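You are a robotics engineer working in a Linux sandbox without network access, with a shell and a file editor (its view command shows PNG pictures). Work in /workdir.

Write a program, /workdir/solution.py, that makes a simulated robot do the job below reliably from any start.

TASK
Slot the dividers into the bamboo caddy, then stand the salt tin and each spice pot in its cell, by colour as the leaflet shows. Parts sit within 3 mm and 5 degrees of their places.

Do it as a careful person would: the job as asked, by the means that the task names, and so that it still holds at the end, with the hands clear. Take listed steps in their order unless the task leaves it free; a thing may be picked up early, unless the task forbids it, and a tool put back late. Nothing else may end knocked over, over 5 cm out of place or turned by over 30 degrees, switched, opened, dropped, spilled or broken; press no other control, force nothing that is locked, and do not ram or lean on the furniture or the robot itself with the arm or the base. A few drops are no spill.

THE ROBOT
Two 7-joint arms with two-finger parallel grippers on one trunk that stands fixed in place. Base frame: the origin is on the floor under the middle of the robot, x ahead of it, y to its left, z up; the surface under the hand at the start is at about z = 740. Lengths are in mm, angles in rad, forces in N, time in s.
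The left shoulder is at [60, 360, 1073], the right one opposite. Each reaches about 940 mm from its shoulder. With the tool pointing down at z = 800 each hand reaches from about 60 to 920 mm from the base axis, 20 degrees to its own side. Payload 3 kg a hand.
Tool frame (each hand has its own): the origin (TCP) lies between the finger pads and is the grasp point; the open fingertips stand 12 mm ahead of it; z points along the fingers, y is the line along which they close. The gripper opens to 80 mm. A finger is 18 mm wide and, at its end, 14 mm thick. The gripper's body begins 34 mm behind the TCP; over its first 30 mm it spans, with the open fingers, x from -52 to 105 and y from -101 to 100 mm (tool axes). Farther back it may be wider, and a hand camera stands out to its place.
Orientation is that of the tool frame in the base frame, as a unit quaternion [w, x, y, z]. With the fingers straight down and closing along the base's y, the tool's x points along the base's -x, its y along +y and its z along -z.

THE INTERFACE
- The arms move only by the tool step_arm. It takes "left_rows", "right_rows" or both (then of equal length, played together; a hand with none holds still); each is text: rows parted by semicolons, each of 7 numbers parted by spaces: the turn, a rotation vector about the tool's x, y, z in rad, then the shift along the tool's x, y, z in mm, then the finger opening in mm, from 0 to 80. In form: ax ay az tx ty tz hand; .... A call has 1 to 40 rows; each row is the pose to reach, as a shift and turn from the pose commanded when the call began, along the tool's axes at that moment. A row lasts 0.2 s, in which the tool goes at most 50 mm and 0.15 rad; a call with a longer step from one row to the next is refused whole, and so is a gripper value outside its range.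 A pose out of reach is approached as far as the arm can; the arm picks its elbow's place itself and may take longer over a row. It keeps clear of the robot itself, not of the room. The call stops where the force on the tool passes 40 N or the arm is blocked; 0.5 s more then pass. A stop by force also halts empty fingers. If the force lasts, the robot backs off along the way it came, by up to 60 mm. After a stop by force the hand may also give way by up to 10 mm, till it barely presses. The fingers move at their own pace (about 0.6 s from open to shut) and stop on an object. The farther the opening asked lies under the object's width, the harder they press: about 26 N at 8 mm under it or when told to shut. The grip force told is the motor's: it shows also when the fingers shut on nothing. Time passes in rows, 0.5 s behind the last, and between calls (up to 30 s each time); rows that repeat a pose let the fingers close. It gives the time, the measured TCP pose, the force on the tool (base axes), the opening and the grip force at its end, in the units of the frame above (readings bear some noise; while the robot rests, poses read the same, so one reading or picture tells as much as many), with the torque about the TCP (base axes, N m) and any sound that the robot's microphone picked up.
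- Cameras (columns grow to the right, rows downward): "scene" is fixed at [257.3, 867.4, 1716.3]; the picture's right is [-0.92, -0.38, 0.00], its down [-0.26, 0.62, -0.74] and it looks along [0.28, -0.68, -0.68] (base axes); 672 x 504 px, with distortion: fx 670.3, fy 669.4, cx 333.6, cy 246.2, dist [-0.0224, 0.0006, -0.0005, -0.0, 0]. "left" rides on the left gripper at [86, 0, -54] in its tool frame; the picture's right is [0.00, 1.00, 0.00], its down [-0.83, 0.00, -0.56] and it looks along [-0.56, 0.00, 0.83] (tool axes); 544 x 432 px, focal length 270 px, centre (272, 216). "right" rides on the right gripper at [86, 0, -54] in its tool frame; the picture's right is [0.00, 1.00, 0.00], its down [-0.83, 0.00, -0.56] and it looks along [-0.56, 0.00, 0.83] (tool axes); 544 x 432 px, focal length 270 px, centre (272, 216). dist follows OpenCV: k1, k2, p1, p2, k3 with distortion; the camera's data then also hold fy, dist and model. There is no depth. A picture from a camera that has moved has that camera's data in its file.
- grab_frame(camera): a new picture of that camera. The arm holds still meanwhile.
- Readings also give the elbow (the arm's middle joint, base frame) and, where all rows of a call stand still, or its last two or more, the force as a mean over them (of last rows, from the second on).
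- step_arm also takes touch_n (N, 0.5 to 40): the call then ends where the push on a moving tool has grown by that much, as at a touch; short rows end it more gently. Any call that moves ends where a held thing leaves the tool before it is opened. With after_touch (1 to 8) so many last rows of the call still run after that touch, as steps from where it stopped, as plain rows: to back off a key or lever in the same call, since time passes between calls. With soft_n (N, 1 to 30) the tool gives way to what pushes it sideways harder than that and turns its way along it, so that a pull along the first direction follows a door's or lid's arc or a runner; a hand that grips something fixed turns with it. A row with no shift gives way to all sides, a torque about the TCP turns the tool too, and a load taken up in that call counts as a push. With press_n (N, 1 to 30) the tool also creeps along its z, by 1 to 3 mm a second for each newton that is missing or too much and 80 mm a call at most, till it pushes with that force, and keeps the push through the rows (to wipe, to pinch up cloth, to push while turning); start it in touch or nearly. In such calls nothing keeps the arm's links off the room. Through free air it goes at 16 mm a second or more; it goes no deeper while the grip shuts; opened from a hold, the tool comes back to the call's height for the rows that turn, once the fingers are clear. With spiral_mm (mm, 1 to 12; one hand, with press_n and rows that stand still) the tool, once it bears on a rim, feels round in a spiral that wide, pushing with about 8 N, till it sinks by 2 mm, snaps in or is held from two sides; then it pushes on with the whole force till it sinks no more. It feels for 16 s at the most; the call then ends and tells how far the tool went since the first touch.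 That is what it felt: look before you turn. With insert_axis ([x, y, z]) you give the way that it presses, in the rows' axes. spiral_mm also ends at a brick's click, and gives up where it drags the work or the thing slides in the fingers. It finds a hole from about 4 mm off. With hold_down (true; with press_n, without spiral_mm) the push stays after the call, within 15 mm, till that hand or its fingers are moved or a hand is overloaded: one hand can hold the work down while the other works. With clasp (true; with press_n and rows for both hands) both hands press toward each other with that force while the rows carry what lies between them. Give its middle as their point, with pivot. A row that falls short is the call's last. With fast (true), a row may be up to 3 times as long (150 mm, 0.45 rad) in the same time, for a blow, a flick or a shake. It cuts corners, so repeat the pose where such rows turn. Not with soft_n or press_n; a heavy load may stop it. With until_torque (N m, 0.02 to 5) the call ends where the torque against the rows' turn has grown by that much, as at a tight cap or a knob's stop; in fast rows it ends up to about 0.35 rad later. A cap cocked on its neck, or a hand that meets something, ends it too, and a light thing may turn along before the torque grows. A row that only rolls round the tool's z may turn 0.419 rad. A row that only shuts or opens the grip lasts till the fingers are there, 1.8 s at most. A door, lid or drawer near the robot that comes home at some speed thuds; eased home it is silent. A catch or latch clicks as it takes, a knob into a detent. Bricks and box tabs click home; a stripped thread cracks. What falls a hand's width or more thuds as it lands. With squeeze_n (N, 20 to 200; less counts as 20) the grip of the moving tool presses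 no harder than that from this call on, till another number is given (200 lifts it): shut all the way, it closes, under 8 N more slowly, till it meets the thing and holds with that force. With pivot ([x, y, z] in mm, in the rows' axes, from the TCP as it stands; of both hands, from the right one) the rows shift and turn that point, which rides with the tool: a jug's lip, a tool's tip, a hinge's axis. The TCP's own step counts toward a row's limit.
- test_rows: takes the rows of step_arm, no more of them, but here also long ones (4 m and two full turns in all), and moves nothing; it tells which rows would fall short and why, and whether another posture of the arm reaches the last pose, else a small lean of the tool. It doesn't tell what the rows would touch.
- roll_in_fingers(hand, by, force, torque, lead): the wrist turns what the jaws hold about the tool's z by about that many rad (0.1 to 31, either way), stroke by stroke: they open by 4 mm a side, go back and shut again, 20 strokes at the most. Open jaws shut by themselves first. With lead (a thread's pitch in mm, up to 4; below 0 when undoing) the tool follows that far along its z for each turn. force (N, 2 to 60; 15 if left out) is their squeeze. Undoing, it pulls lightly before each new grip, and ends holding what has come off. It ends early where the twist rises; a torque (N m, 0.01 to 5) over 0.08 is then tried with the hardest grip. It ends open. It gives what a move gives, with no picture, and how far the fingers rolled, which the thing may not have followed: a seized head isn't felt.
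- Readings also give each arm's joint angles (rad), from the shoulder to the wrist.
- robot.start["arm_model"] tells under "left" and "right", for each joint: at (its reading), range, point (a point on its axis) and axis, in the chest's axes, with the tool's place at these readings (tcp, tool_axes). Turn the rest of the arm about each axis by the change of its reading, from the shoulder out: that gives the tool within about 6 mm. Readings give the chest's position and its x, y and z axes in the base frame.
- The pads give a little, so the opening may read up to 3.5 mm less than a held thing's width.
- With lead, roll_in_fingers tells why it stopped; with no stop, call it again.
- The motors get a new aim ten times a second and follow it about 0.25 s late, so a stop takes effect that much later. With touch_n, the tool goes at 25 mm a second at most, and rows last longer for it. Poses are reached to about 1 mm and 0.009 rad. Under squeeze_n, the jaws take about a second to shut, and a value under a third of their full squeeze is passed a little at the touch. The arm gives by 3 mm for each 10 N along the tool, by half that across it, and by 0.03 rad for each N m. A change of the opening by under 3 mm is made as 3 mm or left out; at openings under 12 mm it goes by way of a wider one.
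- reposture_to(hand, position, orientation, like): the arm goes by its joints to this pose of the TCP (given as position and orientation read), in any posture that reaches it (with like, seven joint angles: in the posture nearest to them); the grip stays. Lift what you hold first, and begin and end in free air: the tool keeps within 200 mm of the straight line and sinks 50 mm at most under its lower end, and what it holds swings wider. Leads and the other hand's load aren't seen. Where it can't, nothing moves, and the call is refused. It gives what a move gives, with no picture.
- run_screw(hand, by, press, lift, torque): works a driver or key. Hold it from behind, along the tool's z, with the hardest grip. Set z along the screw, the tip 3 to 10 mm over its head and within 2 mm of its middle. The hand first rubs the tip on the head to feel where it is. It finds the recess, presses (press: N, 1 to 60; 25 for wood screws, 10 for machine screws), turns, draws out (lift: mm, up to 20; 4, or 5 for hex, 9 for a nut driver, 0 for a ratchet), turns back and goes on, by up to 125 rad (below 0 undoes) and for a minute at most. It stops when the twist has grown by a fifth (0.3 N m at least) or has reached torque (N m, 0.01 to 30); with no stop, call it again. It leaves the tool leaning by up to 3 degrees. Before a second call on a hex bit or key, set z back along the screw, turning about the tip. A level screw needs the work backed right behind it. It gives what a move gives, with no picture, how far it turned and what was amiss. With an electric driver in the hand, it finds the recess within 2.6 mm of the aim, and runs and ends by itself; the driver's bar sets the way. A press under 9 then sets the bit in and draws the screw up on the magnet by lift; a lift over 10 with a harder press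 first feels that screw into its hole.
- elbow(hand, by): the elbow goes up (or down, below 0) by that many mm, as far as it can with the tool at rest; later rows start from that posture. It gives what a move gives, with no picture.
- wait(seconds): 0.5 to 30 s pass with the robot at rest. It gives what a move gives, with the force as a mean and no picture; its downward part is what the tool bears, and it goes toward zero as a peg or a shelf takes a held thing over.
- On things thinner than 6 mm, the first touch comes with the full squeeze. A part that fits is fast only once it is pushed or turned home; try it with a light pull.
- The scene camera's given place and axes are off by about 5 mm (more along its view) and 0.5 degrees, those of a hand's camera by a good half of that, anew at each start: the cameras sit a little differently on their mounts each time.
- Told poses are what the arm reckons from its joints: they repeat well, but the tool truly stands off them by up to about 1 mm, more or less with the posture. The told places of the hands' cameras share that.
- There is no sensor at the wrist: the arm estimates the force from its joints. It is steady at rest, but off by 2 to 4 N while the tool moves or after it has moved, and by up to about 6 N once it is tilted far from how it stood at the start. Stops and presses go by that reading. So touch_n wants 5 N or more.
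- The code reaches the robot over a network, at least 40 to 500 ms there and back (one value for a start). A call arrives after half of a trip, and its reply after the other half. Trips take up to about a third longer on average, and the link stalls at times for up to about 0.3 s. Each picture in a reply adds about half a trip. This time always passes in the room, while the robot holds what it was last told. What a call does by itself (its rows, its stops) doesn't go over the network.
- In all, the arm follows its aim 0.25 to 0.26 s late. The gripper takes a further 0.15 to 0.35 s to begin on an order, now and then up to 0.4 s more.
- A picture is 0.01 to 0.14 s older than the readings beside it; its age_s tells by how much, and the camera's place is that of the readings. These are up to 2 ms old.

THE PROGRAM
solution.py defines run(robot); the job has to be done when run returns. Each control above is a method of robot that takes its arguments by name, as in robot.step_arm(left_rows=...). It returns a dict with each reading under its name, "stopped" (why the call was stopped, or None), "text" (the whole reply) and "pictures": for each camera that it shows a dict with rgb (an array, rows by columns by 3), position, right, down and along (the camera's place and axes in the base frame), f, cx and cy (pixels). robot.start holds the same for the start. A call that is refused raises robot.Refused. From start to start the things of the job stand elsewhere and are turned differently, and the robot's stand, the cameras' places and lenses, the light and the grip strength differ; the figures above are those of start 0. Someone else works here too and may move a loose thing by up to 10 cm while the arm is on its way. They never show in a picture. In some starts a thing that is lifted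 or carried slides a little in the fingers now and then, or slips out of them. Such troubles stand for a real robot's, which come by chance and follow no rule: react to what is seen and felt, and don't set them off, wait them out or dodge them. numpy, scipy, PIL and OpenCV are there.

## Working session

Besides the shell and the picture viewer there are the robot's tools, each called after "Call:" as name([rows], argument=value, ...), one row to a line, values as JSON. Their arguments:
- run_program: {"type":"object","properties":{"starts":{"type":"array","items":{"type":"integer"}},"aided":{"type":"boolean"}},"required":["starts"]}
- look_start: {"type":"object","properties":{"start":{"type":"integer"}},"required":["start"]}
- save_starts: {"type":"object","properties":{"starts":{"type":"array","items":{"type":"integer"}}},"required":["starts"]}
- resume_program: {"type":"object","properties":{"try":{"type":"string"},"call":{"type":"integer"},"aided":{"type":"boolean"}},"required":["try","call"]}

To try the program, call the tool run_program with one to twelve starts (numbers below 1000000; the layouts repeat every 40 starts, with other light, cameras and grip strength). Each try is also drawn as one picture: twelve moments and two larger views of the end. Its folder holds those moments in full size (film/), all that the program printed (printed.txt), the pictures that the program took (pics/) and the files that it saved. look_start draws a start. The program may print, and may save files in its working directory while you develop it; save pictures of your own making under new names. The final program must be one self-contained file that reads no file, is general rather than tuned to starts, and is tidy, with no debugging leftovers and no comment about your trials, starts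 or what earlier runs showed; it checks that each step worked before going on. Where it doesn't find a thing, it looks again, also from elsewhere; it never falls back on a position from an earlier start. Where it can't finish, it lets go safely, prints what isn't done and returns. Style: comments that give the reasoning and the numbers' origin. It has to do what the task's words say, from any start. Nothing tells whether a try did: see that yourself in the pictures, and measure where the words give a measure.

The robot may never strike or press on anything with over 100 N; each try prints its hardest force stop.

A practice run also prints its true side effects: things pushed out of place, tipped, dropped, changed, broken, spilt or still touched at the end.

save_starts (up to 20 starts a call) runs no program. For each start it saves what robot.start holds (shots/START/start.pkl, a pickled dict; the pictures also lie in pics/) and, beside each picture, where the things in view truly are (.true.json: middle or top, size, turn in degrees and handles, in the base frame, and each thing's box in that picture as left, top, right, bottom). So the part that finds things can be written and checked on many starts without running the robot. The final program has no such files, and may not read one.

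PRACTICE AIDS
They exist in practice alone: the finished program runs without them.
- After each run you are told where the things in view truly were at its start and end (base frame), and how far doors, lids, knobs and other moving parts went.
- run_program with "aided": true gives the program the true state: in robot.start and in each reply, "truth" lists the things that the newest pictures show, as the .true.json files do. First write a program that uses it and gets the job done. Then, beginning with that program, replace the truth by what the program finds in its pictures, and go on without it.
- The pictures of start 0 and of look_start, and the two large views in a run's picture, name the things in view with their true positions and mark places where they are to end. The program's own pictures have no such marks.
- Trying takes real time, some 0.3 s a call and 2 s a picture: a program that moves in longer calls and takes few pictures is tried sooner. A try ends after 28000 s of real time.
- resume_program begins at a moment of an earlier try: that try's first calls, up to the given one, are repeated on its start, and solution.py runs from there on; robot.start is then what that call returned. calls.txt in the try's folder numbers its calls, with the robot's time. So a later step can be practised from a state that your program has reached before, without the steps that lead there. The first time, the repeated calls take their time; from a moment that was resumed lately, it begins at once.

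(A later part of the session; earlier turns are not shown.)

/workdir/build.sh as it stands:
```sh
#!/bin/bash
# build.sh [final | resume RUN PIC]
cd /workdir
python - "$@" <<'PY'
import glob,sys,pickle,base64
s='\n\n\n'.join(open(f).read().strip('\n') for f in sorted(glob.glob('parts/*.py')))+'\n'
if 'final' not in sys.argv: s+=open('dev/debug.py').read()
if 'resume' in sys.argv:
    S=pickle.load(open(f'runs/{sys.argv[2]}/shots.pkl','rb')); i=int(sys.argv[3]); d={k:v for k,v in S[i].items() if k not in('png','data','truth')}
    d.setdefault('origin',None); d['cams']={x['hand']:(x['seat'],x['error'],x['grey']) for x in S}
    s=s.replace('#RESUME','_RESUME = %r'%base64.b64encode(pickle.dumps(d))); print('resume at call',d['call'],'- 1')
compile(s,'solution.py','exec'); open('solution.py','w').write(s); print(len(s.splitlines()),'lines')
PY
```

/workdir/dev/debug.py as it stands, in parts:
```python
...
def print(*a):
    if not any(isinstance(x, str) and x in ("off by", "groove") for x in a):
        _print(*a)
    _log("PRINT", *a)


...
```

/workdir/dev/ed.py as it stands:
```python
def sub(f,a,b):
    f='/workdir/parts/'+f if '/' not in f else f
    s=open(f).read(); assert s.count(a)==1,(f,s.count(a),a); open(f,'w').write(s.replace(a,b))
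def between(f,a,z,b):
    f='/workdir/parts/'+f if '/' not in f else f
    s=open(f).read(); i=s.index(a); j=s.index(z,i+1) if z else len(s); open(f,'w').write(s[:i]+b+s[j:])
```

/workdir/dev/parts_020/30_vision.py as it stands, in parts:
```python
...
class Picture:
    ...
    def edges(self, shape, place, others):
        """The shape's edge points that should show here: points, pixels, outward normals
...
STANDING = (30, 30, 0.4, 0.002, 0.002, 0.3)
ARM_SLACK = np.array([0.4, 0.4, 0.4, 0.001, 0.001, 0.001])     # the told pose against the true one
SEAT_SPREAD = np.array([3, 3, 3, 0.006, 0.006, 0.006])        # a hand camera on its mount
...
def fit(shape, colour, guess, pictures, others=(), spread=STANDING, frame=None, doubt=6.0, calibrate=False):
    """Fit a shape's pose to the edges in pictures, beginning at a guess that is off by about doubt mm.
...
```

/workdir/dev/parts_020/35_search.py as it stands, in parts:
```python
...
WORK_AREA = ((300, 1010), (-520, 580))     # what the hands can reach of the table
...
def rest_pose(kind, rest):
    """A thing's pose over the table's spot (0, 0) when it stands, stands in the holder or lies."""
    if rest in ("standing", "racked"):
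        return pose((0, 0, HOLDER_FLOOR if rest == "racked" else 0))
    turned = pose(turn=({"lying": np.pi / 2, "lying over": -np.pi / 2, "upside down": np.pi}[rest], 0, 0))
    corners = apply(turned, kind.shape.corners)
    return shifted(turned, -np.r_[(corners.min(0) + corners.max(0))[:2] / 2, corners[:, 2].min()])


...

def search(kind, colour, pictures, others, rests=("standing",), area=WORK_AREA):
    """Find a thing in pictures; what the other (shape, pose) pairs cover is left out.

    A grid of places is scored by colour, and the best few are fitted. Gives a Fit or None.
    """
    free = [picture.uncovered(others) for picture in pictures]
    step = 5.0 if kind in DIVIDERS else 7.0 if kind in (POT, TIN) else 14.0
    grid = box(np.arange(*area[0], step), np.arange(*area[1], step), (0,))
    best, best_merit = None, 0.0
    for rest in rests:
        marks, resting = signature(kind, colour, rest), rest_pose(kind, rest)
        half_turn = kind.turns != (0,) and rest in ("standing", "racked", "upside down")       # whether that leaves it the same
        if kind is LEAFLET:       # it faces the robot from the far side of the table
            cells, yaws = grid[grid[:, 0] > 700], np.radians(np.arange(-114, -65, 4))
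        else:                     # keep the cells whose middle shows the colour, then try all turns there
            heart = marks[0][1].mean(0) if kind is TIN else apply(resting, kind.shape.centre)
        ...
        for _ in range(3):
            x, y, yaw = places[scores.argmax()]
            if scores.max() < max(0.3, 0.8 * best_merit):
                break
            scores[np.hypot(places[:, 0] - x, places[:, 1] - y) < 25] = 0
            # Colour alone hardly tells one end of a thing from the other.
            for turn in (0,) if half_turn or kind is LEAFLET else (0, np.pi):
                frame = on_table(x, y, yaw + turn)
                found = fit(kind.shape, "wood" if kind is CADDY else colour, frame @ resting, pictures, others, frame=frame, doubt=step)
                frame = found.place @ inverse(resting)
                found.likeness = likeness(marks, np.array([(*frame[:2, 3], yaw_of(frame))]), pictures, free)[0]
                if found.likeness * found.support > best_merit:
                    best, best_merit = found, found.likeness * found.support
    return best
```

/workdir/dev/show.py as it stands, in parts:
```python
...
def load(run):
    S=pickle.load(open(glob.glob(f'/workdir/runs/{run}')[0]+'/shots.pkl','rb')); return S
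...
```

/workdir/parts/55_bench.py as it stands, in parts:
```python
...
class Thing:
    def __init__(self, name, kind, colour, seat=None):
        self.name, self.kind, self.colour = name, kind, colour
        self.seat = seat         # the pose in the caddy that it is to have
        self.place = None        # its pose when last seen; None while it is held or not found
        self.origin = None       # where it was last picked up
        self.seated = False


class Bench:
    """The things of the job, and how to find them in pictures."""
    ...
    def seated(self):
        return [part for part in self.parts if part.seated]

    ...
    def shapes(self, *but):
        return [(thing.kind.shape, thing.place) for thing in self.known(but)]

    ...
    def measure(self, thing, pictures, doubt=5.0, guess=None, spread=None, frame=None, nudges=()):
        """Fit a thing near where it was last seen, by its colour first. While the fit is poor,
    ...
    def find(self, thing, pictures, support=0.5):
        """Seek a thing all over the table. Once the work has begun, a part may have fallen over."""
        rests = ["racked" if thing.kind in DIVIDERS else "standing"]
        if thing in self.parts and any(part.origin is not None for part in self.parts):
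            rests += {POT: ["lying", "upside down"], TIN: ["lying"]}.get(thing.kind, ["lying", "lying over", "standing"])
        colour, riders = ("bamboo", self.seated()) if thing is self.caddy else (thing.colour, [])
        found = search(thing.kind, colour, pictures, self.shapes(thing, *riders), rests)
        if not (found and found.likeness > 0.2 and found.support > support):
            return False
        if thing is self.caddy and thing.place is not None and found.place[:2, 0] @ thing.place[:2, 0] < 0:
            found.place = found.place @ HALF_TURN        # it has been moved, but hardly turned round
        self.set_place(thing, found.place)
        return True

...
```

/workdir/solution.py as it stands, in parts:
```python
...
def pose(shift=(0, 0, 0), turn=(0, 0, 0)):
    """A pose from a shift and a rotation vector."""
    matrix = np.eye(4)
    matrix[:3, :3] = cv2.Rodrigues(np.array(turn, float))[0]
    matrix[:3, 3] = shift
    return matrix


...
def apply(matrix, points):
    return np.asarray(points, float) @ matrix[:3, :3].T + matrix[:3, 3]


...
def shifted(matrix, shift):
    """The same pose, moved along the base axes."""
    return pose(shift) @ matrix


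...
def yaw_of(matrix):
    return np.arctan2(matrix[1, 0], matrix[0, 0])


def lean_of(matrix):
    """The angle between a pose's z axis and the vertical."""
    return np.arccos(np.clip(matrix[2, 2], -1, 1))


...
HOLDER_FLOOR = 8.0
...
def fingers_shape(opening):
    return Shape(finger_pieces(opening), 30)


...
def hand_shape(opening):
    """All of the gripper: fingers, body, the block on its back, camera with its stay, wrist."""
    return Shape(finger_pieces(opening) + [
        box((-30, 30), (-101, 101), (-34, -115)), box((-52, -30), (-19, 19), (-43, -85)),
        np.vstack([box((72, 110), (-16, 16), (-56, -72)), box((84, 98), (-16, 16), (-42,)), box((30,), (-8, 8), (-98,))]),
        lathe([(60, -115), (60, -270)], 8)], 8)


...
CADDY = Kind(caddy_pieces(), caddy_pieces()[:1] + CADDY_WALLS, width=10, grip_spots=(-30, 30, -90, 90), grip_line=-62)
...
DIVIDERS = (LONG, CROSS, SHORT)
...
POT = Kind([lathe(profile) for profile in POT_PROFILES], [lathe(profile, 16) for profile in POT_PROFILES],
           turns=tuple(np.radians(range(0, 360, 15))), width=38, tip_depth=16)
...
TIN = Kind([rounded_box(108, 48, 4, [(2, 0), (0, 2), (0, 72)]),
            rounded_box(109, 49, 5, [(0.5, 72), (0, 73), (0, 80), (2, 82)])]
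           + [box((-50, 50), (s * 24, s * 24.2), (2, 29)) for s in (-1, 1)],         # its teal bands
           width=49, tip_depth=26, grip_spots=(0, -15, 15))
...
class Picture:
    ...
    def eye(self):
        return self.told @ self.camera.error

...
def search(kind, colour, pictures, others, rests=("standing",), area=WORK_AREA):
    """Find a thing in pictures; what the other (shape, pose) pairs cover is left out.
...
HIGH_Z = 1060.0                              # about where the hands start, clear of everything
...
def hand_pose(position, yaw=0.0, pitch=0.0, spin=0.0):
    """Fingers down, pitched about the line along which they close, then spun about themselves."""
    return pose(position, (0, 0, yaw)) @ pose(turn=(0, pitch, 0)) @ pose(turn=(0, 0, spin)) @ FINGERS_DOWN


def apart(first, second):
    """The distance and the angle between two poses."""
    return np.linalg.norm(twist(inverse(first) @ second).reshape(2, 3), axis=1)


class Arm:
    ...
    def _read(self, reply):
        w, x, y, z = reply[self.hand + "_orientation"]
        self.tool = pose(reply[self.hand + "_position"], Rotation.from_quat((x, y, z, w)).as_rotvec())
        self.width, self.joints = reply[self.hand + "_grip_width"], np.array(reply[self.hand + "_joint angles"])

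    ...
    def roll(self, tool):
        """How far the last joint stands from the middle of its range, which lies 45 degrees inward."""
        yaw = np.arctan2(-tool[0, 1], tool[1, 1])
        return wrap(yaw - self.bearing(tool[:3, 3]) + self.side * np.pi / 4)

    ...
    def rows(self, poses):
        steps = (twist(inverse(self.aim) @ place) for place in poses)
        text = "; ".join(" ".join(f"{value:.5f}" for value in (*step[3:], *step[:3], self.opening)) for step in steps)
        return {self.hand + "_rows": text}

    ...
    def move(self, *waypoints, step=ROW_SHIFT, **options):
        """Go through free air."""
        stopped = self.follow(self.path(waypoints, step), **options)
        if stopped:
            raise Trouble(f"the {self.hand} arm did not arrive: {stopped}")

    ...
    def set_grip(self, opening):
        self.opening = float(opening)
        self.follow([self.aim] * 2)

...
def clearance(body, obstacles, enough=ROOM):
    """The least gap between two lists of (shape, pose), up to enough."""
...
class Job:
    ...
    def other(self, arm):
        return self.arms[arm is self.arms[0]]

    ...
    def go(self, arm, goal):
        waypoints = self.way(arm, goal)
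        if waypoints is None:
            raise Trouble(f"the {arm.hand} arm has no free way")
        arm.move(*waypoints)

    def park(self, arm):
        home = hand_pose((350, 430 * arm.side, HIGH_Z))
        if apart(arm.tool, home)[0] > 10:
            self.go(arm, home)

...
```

Call:
run_program(starts=[1,2,3,5], aided=true)

```text
start 1: the program ran to its end; ended at 157 s after 85 calls; force stops 0; side effects: none; picture: runs/023_start1/film.png
truly, at the start (base frame, mm): bamboo caddy middle [680.0, 121.0, 763.0], turned 101.0 degrees; long divider middle [639.0, 437.0, 768.0], turned -14.0 degrees; cross divider middle [579.0, 406.0, 768.0], turned -14.0 degrees; cross divider middle [569.0, 362.0, 768.0], turned -14.0 degrees; short divider middle [703.0, 352.0, 768.0], turned -14.0 degrees; paprika pot middle [631.0, -161.0, 783.0], turned -94.0 degrees; turmeric pot middle [777.0, -83.0, 783.0], turned -118.0 degrees; oregano pot middle [760.0, -177.0, 783.0], turned -173.0 degrees; cumin pot middle [468.0, 2.0, 783.0], turned -166.0 degrees; pepper pot middle [601.0, -58.0, 783.0], turned -91.0 degrees; juniper pot middle [537.0, -159.0, 783.0], turned -163.0 degrees; sea salt tin middle [475.0, 149.0, 781.0], turned -133.0 degrees; pulp strainer middle [595.0, -330.0, 755.0], turned -90.0 degrees; divider holder middle [628.0, 393.0, 749.0], turned -104.0 degrees
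truly, at the end (base frame, mm): bamboo caddy middle [680.0, 121.0, 763.0], turned 101.0 degrees; long divider middle [647.0, 469.0, 747.0], turned -14.0 degrees; cross divider middle [522.0, 392.0, 763.0], turned -17.0 degrees; cross divider middle [574.0, 365.0, 778.0], turned -16.0 degrees; short divider middle [699.0, 353.0, 768.0], turned -15.0 degrees; paprika pot middle [631.0, -161.0, 783.0], turned -94.0 degrees; turmeric pot middle [777.0, -83.0, 783.0], turned -118.0 degrees; oregano pot middle [760.0, -177.0, 783.0], turned -173.0 degrees; cumin pot middle [468.0, 2.0, 783.0], turned -166.0 degrees; pepper pot middle [601.0, -58.0, 783.0], turned -91.0 degrees; juniper pot middle [537.0, -159.0, 783.0], turned -163.0 degrees; sea salt tin middle [475.0, 149.0, 781.0], turned -133.0 degrees; divider holder middle [628.0, 394.0, 749.0], turned -104.0 degrees; leaflet middle [884.0, 203.0, 873.0], turned -91.0 degrees; drip dish middle [555.0, -475.0, 749.0], turned -90.0 degrees; pulp strainer middle [595.0, -330.0, 755.0], turned -90.0 degrees
long  h66 [0. 0.] 768.0 tilt 0 dyaw 0
long  h98 [-2.  0.] 768.0 tilt 0 dyaw 0
long  h49 [ 8. 24.] 752.0 tilt 118 dyaw 0
cross h83 [-11. -45.] 768.0 tilt 7 dyaw 0
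cross h84 [5. 3.] 778.0 tilt 14 dyaw -2
short h53 [0. 0.] 768.0 tilt 0 dyaw 0
short h91 [-3.  1.] 768.0 tilt 0 dyaw 0
short h52 [-1.  0.] 768.0 tilt 0 dyaw -1

start 2: the program ran to its end; ended at 111 s after 65 calls; force stops 0; side effects: none; picture: runs/023_start2/film.png
truly, at the start (base frame, mm): bamboo caddy middle [655.0, 88.0, 763.0], turned -88.0 degrees; long divider middle [634.0, 359.0, 768.0], turned -7.0 degrees; cross divider middle [579.0, 320.0, 768.0], turned -7.0 degrees; cross divider middle [573.0, 276.0, 768.0], turned -7.0 degrees; short divider middle [708.0, 282.0, 768.0], turned -7.0 degrees; paprika pot middle [499.0, -209.0, 783.0], turned 162.0 degrees; turmeric pot middle [735.0, -146.0, 783.0], turned -78.0 degrees; oregano pot middle [750.0, -309.0, 783.0], turned 73.0 degrees; cumin pot middle [501.0, -44.0, 783.0], turned -177.0 degrees; pepper pot middle [663.0, -133.0, 783.0], turned -86.0 degrees; juniper pot middle [574.0, -135.0, 783.0], turned -100.0 degrees; sea salt tin middle [495.0, 42.0, 781.0], turned 180.0 degrees; pulp strainer middle [595.0, -380.0, 755.0], turned -90.0 degrees; divider holder middle [628.0, 314.0, 749.0], turned -97.0 degrees; drip dish middle [555.0, -525.0, 749.0], turned -90.0 degrees; spouted juice bowl middle [716.0, -471.0, 762.0], turned -102.0 degrees
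truly, at the end (base frame, mm): bamboo caddy middle [655.0, 88.0, 763.0], turned -88.0 degrees; long divider middle [634.0, 358.0, 761.0], turned -12.0 degrees; cross divider middle [550.0, 363.0, 767.0], turned -2.0 degrees; cross divider middle [579.0, 274.0, 774.0], turned -5.0 degrees; short divider middle [600.0, 295.0, 759.0], turned 177.0 degrees; paprika pot middle [499.0, -209.0, 783.0], turned 162.0 degrees; turmeric pot middle [735.0, -146.0, 783.0], turned -78.0 degrees; oregano pot middle [750.0, -309.0, 783.0], turned 73.0 degrees; cumin pot middle [501.0, -44.0, 783.0], turned -177.0 degrees; pepper pot middle [663.0, -133.0, 783.0], turned -86.0 degrees; juniper pot middle [574.0, -135.0, 783.0], turned -100.0 degrees; sea salt tin middle [495.0, 42.0, 781.0], turned 180.0 degrees; divider holder middle [628.0, 313.0, 749.0], turned -97.0 degrees; drip dish middle [555.0, -525.0, 749.0], turned -90.0 degrees; pulp strainer middle [595.0, -380.0, 755.0], turned -90.0 degrees; leaflet middle [936.0, 66.0, 873.0], turned -91.0 degrees
long  h94 [ 0. -4.] 761.0 tilt 90 dyaw -3
cross h47 [ 0. -1.] 768.0 tilt 0 dyaw 0
cross h80 [ 1. -1.] 768.0 tilt 0 dyaw 0
cross h89 [ -7. -44.] 768.0 tilt 0 dyaw 0
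cross h96 [ 6. -2.] 774.0 tilt 7 dyaw 3
short h106 [-108.   13.] 759.0 tilt 91 dyaw 184

start 3: the program ran to its end; ended at 119 s after 69 calls; force stops 0; side effects: none; picture: runs/023_start3/film.png
truly, at the start (base frame, mm): bamboo caddy middle [664.0, 116.0, 763.0], turned -88.0 degrees; long divider middle [626.0, 397.0, 768.0], turned -4.0 degrees; cross divider middle [573.0, 356.0, 768.0], turned -4.0 degrees; cross divider middle [570.0, 311.0, 768.0], turned -4.0 degrees; short divider middle [705.0, 324.0, 768.0], turned -4.0 degrees; paprika pot middle [610.0, -186.0, 783.0], turned -66.0 degrees; turmeric pot middle [744.0, -122.0, 783.0], turned 2.0 degrees; oregano pot middle [799.0, -219.0, 783.0], turned 20.0 degrees; cumin pot middle [536.0, 1.0, 783.0], turned -103.0 degrees; pepper pot middle [627.0, -98.0, 783.0], turned -129.0 degrees; juniper pot middle [384.0, -2.0, 783.0], turned -106.0 degrees; sea salt tin middle [537.0, 171.0, 781.0], turned -108.0 degrees; divider holder middle [623.0, 352.0, 749.0], turned -94.0 degrees; pulp strainer middle [595.0, -330.0, 755.0], turned -90.0 degrees; spouted juice bowl middle [716.0, -421.0, 762.0], turned -102.0 degrees; leaflet middle [892.0, 154.0, 873.0], turned -92.0 degrees
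truly, at the end (base frame, mm): bamboo caddy middle [664.0, 116.0, 763.0], turned -88.0 degrees; long divider middle [624.0, 380.0, 758.0], turned -4.0 degrees; cross divider middle [570.0, 357.0, 768.0], turned -4.0 degrees; cross divider middle [570.0, 311.0, 768.0], turned -4.0 degrees; short divider middle [775.0, 363.0, 750.0], turned -167.0 degrees; paprika pot middle [610.0, -186.0, 783.0], turned -66.0 degrees; turmeric pot middle [744.0, -122.0, 783.0], turned 2.0 degrees; oregano pot middle [799.0, -219.0, 783.0], turned 20.0 degrees; cumin pot middle [536.0, 1.0, 783.0], turned -103.0 degrees; pepper pot middle [627.0, -98.0, 783.0], turned -129.0 degrees; juniper pot middle [384.0, -2.0, 783.0], turned -106.0 degrees; sea salt tin middle [537.0, 171.0, 781.0], turned -108.0 degrees; divider holder middle [623.0, 353.0, 749.0], turned -94.0 degrees; leaflet middle [892.0, 154.0, 873.0], turned -93.0 degrees; drip dish middle [555.0, -475.0, 749.0], turned -90.0 degrees; pulp strainer middle [595.0, -330.0, 755.0], turned -90.0 degrees
long  h105 [ -2. -17.] 758.0 tilt 110 dyaw 0
cross h86 [-3.  0.] 768.0 tilt 0 dyaw 0
cross h60 [0. 0.] 768.0 tilt 0 dyaw 0
cross h53 [0. 1.] 768.0 tilt 0 dyaw 0
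short h82 [1. 0.] 768.0 tilt 0 dyaw 0
short h63 [69. 39.] 750.0 tilt 84 dyaw -163

start 5: the program ran to its end; ended at 183 s after 99 calls; force stops 0; side effects: none; picture: runs/023_start5/film.png
truly, at the start (base frame, mm): bamboo caddy middle [781.0, 8.0, 763.0], turned -89.0 degrees; long divider middle [708.0, 287.0, 768.0], turned 14.0 degrees; cross divider middle [670.0, 232.0, 768.0], turned 14.0 degrees; cross divider middle [681.0, 188.0, 768.0], turned 14.0 degrees; short divider middle [805.0, 242.0, 768.0], turned 14.0 degrees; paprika pot middle [646.0, -283.0, 783.0], turned 140.0 degrees; turmeric pot middle [786.0, -183.0, 783.0], turned -105.0 degrees; oregano pot middle [773.0, -324.0, 783.0], turned 49.0 degrees; cumin pot middle [638.0, -68.0, 783.0], turned 52.0 degrees; pepper pot middle [685.0, -195.0, 783.0], turned -67.0 degrees; juniper pot middle [475.0, -47.0, 783.0], turned -83.0 degrees; sea salt tin middle [475.0, 49.0, 781.0], turned 22.0 degrees; divider holder middle [719.0, 244.0, 749.0], turned -76.0 degrees; pulp strainer middle [645.0, -430.0, 755.0], turned -90.0 degrees
truly, at the end (base frame, mm): bamboo caddy middle [781.0, 8.0, 763.0], turned -89.0 degrees; long divider middle [713.0, 271.0, 758.0], turned 14.0 degrees; cross divider middle [649.0, 225.0, 768.0], turned 14.0 degrees; cross divider middle [683.0, 188.0, 768.0], turned 14.0 degrees; short divider middle [738.0, 225.0, 768.0], turned 14.0 degrees; paprika pot middle [646.0, -283.0, 783.0], turned 140.0 degrees; turmeric pot middle [786.0, -183.0, 783.0], turned -105.0 degrees; oregano pot middle [773.0, -324.0, 783.0], turned 49.0 degrees; cumin pot middle [638.0, -68.0, 783.0], turned 52.0 degrees; pepper pot middle [685.0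, -195.0, 783.0], turned -67.0 degrees; juniper pot middle [475.0, -47.0, 783.0], turned -83.0 degrees; sea salt tin middle [475.0, 49.0, 781.0], turned 22.0 degrees; divider holder middle [719.0, 244.0, 749.0], turned -76.0 degrees; pulp strainer middle [645.0, -430.0, 755.0], turned -90.0 degrees; drip dish middle [605.0, -575.0, 749.0], turned -90.0 degrees; leaflet middle [989.0, -67.0, 873.0], turned -90.0 degrees
long  h58 [  5. -16.] 758.0 tilt 110 dyaw -1
cross h56 [1. 0.] 768.0 tilt 0 dyaw 0
cross h54 [-14.  -4.] 768.0 tilt 0 dyaw -1
cross h55 [-8. -2.] 768.0 tilt 0 dyaw 0
cross h59 [2. 0.] 768.0 tilt 0 dyaw 0
cross h65 [1. 0.] 768.0 tilt 0 dyaw 0
cross h110 [-1. -1.] 768.0 tilt 0 dyaw 0
short h62 [1. 1.] 768.0 tilt 0 dyaw 0
short h68 [-68. -18.] 768.0 tilt 0 dyaw 0
```

```bash
cd /workdir && ls runs/023_start1/pics | tail -5; python - <<'E'
import glob,cv2,numpy as np
ims=[]
for s in (1,2,3,5):
    f=sorted(glob.glob(f'runs/023_start{s}/pics/*left.png'))[-2:]
    ims.append(np.vstack([cv2.imread(x) for x in f]))
cv2.imwrite('pics/m.png',cv2.resize(np.hstack(ims),None,fx=0.85,fy=0.85,interpolation=cv2.INTER_AREA))
E
```

```text
100_scene.png
102_left.json
102_left.png
104_left.json
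104_left.png
```

View /workdir/pics/m.png

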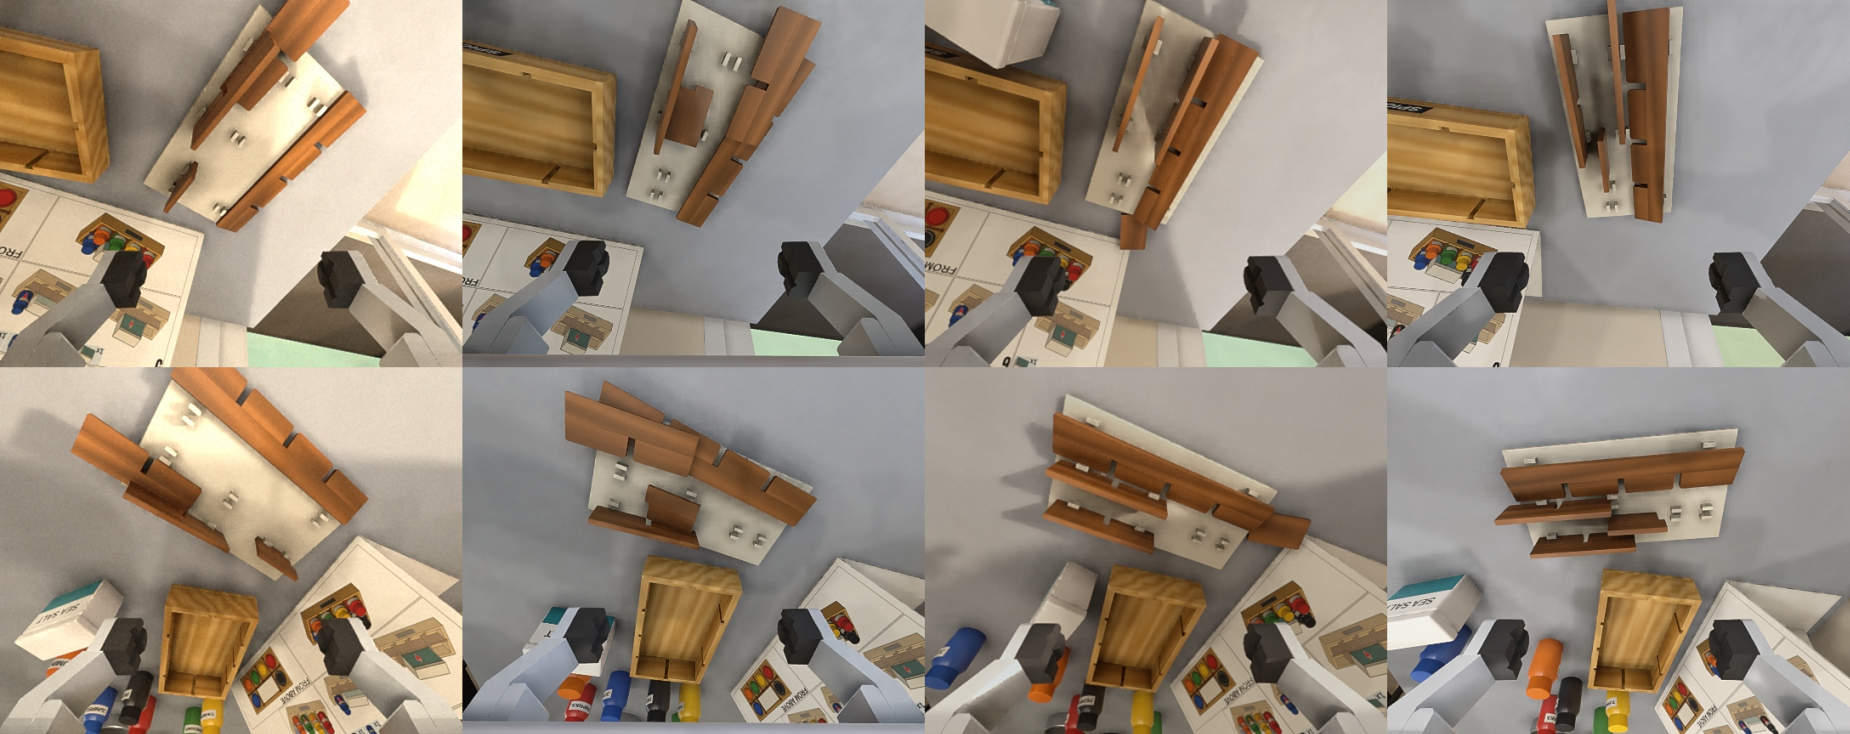

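```bash
cd /workdir && cat > dev/x2.py <<'E'

def run(robot):
    import re
    job = Job(robot)
    def repo(arm, goal, like=None):
        try:
            kw = dict(like=like) if like is not None else {}
            arm._read(robot.reposture_to(hand=arm.hand, position=goal[:3, 3].tolist(), orientation=np.roll(Rotation.from_matrix(goal[:3, :3]).as_quat(), 1).tolist(), **kw))
            arm.aim = arm.tool
            return True
        except robot.Refused as r:
            print("refused", r); return False
    for A in job.arms[:1]:
        B = job.other(A)
        for up in (1, -1):
            job.park(B); job.park(A)
            z = np.array([0, -A.side, 0.]); y = np.array([0, 0, up * 1.])
            T = np.eye(4); T[:3, :3] = np.array([np.cross(y, z), y, z]).T; T[:3, 3] = (560, 30 * A.side, 985)
            if not repo(A, T, A.easy_posture): continue
            A.set_grip(40)
            print(A.hand, up, "q", A.joints.round(2), "err", apart(A.tool, T).round(3))
            for pa, pb, cam in ((0, 0, 0), (20, 0, 0), (20, 30, 0), (20, 30, 1), (20, 40, 1)):
                # divider frame: x toward B's end, z up; A at x=0
                L = -(T @ pose(turn=(0, np.radians(pa), 0)))[:3, 0]
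                if L @ z < -1e-6: L = -(T @ pose(turn=(0, -np.radians(pa), 0)))[:3, 0]
                N = z - (z @ L) * L; N /= np.linalg.norm(N)
                mid = T[:3, 3] + 10 * N
                yaw = np.arctan2(L[1], L[0])
                def tb(dx):
                    base = hand_pose(mid + dx * L + (0, 0, 10), yaw, np.radians(pb))
                    return base @ pose(turn=(0, 0, np.pi * (1 - cam)))
                B.opening = 30
                try:
                    job.go(B, shifted(tb(170), (0, 0, 60))); B.move(tb(170))
                except Trouble as t:
                    print(pa, pb, cam, t); continue
                ds = np.arange(165, 9, -5)
                text = robot.test_rows(**B.rows([tb(d) for d in ds]))["text"]
                m = re.search(r"\(row (\d+): ([^;]*);", text)
                d = ds[int(m[1]) - 1] + 5 if m else ds[-1]
                print(pa, pb, "camera toward A" if tb(d)[:3, 0] @ L < 0 else "camera away", "lean", (tb(d)[:3, 2] @ L).round(2), "least dx", d, m and m[2], "my gap",
                      round(clearance([(hand_shape(30), tb(d))], [(hand_shape(40), T)], 90)), "fingers", round(clearance([(fingers_shape(30), tb(d))], [(fingers_shape(40), T)], 90)))
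                B.move(shifted(tb(170), (0, 0, 60)))
            job.park(B)
            repo(A, hand_pose((450, 400 * A.side, HIGH_Z)), A.easy_posture)
E
./build.sh final && cat dev/x2.py >> solution.py
```

```text
1639 lines
```

Call:
run_program(starts=[1], aided=true)

```text
start 1: the program ran to its end; ended at 88 s after 42 calls; force stops 0; side effects: none; picture: runs/024_start1/film.png
truly, at the start (base frame, mm): bamboo caddy middle [680.0, 121.0, 763.0], turned 101.0 degrees; long divider middle [639.0, 437.0, 768.0], turned -14.0 degrees; cross divider middle [579.0, 406.0, 768.0], turned -14.0 degrees; cross divider middle [569.0, 362.0, 768.0], turned -14.0 degrees; short divider middle [703.0, 352.0, 768.0], turned -14.0 degrees; paprika pot middle [631.0, -161.0, 783.0], turned -94.0 degrees; turmeric pot middle [777.0, -83.0, 783.0], turned -118.0 degrees; oregano pot middle [760.0, -177.0, 783.0], turned -173.0 degrees; cumin pot middle [468.0, 2.0, 783.0], turned -166.0 degrees; pepper pot middle [601.0, -58.0, 783.0], turned -91.0 degrees; juniper pot middle [537.0, -159.0, 783.0], turned -163.0 degrees; sea salt tin middle [475.0, 149.0, 781.0], turned -133.0 degrees; pulp strainer middle [595.0, -330.0, 755.0], turned -90.0 degrees; divider holder middle [628.0, 393.0, 749.0], turned -104.0 degrees
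truly, at the end (base frame, mm): bamboo caddy middle [680.0, 121.0, 763.0], turned 101.0 degrees; long divider middle [639.0, 437.0, 768.0], turned -14.0 degrees; cross divider middle [579.0, 406.0, 768.0], turned -14.0 degrees; cross divider middle [569.0, 362.0, 768.0], turned -14.0 degrees; short divider middle [703.0, 352.0, 768.0], turned -14.0 degrees; paprika pot middle [631.0, -161.0, 783.0], turned -94.0 degrees; turmeric pot middle [777.0, -83.0, 783.0], turned -118.0 degrees; oregano pot middle [760.0, -177.0, 783.0], turned -173.0 degrees; cumin pot middle [468.0, 2.0, 783.0], turned -166.0 degrees; pepper pot middle [601.0, -58.0, 783.0], turned -91.0 degrees; juniper pot middle [537.0, -159.0, 783.0], turned -163.0 degrees; sea salt tin middle [475.0, 149.0, 781.0], turned -133.0 degrees; divider holder middle [628.0, 393.0, 749.0], turned -104.0 degrees; drip dish middle [555.0, -475.0, 749.0], turned -90.0 degrees; pulp strainer middle [595.0, -330.0, 755.0], turned -90.0 degrees
left 1 q [-1.03  1.73  1.41  2.31 -0.18  0.27 -3.19] err [0.316 0.003]
0 0 camera away lean 0.0 least dx 10 None my gap -24 fingers -8
20 0 camera away lean 0.0 least dx 10 None my gap -27 fingers -4
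20 30 camera away lean -0.5 least dx 10 None my gap -10 fingers 4
20 30 camera toward A lean -0.5 least dx 10 None my gap -10 fingers 4
20 40 camera toward A lean -0.64 least dx 10 None my gap -6 fingers 5
left -1 q [-0.59  0.59  0.93  2.19  1.54  1.05 -1.04] err [0.574 0.005]
0 0 camera away lean 0.0 least dx 10 None my gap -24 fingers -8
20 0 camera away lean 0.0 least dx 10 None my gap -27 fingers -4
20 30 0 the right arm has no free way
20 30 1 the right arm has no free way
20 40 1 the right arm has no free way
```

```bash
cd /workdir && cat > /tmp/e.py <<'E'
exec(open('/workdir/dev/ed.py').read())
sub('30_vision.py','''ARM_SLACK =''','''TUMBLED = (30, 30, 10, 0.35, 0.15, 0.3)       # a divider that has fallen on the holder's plate and clips
ARM_SLACK =''')
f='35_search.py'
sub(f,'''def search(kind, colour, pictures, others, rests=("standing",), area=WORK_AREA):''','''def search(kind, colour, pictures, others, rests, spread):''')
sub(f,'np.arange(*area[0], step), np.arange(*area[1], step)','np.arange(*WORK_AREA[0], step), np.arange(*WORK_AREA[1], step)')
sub(f,'pictures, others, frame=frame, doubt=step)','pictures, others, spread, frame, step)')
sub(f,'''    return shifted(turned, -np.r_[(corners.min(0) + corners.max(0))[:2] / 2, corners[:, 2].min()])''',
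'''    bottom = HOLDER_FLOOR if kind in DIVIDERS else 0       # a divider lies anywhere from the table to the top of the clips
    return shifted(turned, -np.r_[(corners.min(0) + corners.max(0))[:2] / 2, corners[:, 2].min() - bottom])''')
f='55_bench.py'
between(f,'''        rests = ["racked" if''','''        if not (found and found.likeness''','''        rests, spread = ["racked" if thing.kind in DIVIDERS else "standing"], STANDING
        if thing in self.parts and any(part.origin is not None for part in self.parts):
            rests += {POT: ["lying", "upside down"], TIN: ["lying"]}.get(thing.kind, ["lying", "lying over"])
            spread = TUMBLED if thing.kind in DIVIDERS else STANDING
        colour, riders = ("bamboo", self.seated()) if thing is self.caddy else (thing.colour, [])
        found = search(thing.kind, colour, pictures, self.shapes(thing, *riders), rests, spread)
''')
E
python /tmp/e.py; ./build.sh final; head -c 600 runs/023_start1/pics/$(ls runs/023_start1/pics | grep left.json | tail -1); echo; sed -n 1,30p dev/show.py
cat > dev/t15.py <<'E'
exec(open('/workdir/solution.py').read())
import json,glob,pickle,time
from PIL import Image
np.set_printoptions(precision=1,suppress=True)
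ims=[]
for s in (1,2,3,5):
    st=pickle.load(open(f'/workdir/shots/{s}/start.pkl','rb'))
    class R: start=st
    arm=Arm(R,'left'); pics=[]
    for f in sorted(glob.glob(f'runs/023_start{s}/pics/*left.png'))[-2:]:
        d=json.load(open(f[:-3]+'json')); d['rgb']=np.array(Image.open(f).convert('RGB'))
        pics.append(Picture(d,arm.camera,80))
    b=Bench(); b.find(b.caddy,pics,0.3)
    if b.caddy.place is not None: fit(CADDY.shape,'wood',b.caddy.place,pics,doubt=8,calibrate=True)
    b.dividers[0].origin=np.eye(4)
    for t in b.dividers:
        t0=time.time(); ok=b.find(t,pics)
        if ok:
            r=b.measure(t,pics)
            print(s,t.name,apply(t.place,t.kind.shape.centre),'tilt %.0f yaw %.0f S%.2f'%(np.degrees(lean_of(t.place)),np.degrees(yaw_of(t.place)),r.support),'%.0fs'%(time.time()-t0))
        else: print(s,t.name,'not found')
    col=[]
    for p in pics:
        im=np.uint8(p.rgb[...,::-1]).copy()
        for t,c in zip(b.dividers,((0,255,0),(255,255,0),(255,0,255),(0,255,255))):
            if t.place is not None:
                for x,y in p.edges(t.kind.shape,t.place,b.shapes(t))[1]: cv2.circle(im,(int(x),int(y)),1,c,-1)
        col.append(im[:330,60:480])
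    ims.append(np.vstack(col))
cv2.imwrite('pics/m.png',np.hstack(ims))
E
python dev/t15.py
```

```text
1642 lines
{"position": [581.5, 486.2, 1004.7], "right": [0.9193, 0.3933, -0.0019], "down": [0.3272, -0.7619, 0.559], "along": [0.2184, -0.5146, -0.8292], "f": 270.5, "cx": 272.0, "cy": 216.0, "age_s": 0.028}
# show.py RUN idx... : montage of the program's pictures with the believed poses drawn in
exec(open('/workdir/dev/vis.py').read().replace('[1-3]*','[0-9]*'))
KINDS={t.name:t for t in Bench().things}
def load(run):
    S=pickle.load(open(glob.glob(f'/workdir/runs/{run}')[0]+'/shots.pkl','rb')); return S
def pic(S,i,final=True):
    s=S[i]; c=Camera(s['seat']); c.grey=s['grey']
    c.error=[x for x in S if x['hand']==s['hand']][-1]['error'] if final else s['error']
    p=Picture(dict(s['data'],rgb=cv2.imdecode(s['png'],1)),c,s['width']); p.index=i; return p
def items(S,i):
    s=S[i]; it=[(KINDS[n].kind.shape,pl) for n,(pl,_) in s['things'].items() if pl is not None and n in KINDS]
    if s['load']: it.append((KINDS[s['load']].kind.shape,pic(S,i).tool@s['held']))
    return it
if __name__=='__main__':
    S=load(sys.argv[1]); a=[x for x in sys.argv[2:] if x.isdigit()]; plain='plain' in sys.argv
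    k=2 if len(a)<=2 else 1
    ims=[]
    for i in map(int,a):
        im=draw(pic(S,i),[] if plain else items(S,i),k); cv2.putText(im,str(i),(5,425*k),0,.7,(255,255,0),2); ims.append(im)
    mont(ims,min(3,len(ims)) if k==1 else 1 if len(ims)==1 else 2,'/workdir/pics/m.png')
1 long divider [646.7 469.  748.2] tilt 103 yaw -14 S0.93 13s
1 left cross divider [ 654.1 -170.6  770.8] tilt 3 yaw 97 S0.69 5s
1 right cross divider [522.1 392.1 763.2] tilt 85 yaw -17 S0.77 5s
1 short divider [699.8 353.  767.6] tilt 0 yaw -15 S0.85 2s
2 long divider [634.  358.5 760. ] tilt 92 yaw -12 S0.78 12s
2 left cross divider [549.6 364.2 765.3] tilt 90 yaw 177 S0.88 4s
2 right cross divider [578.4 276.8 771.7] tilt 6 yaw 175 S0.77 4s
2 short divider [599.3 295.5 757.3] tilt 91 yaw 176 S0.95 2s
3 long divider [510.  315.  769.5] tilt 0 yaw -4 S0.62 13s
3 left cross divider [746.9 357.5 747. ] tilt 95 yaw 13 S0.50 6s
3 right cross divider [564.1 384.5 759.9] tilt 69 yaw -4 S0.80 5s
3 short divider [540.9 358.6 769.5] tilt 0 yaw -4 S0.87 3s
5 long divider [712.3 270.7 759.6] tilt 110 yaw 15 S0.86 12s
5 left cross divider [648.7 225.  769.6] tilt 0 yaw 15 S0.93 4s
5 right cross divider [683.1 187.1 769.6] tilt 0 yaw 14 S0.92 3s
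5 short divider [738.4 225.2 769.5] tilt 0 yaw 14 S0.97 2s
```

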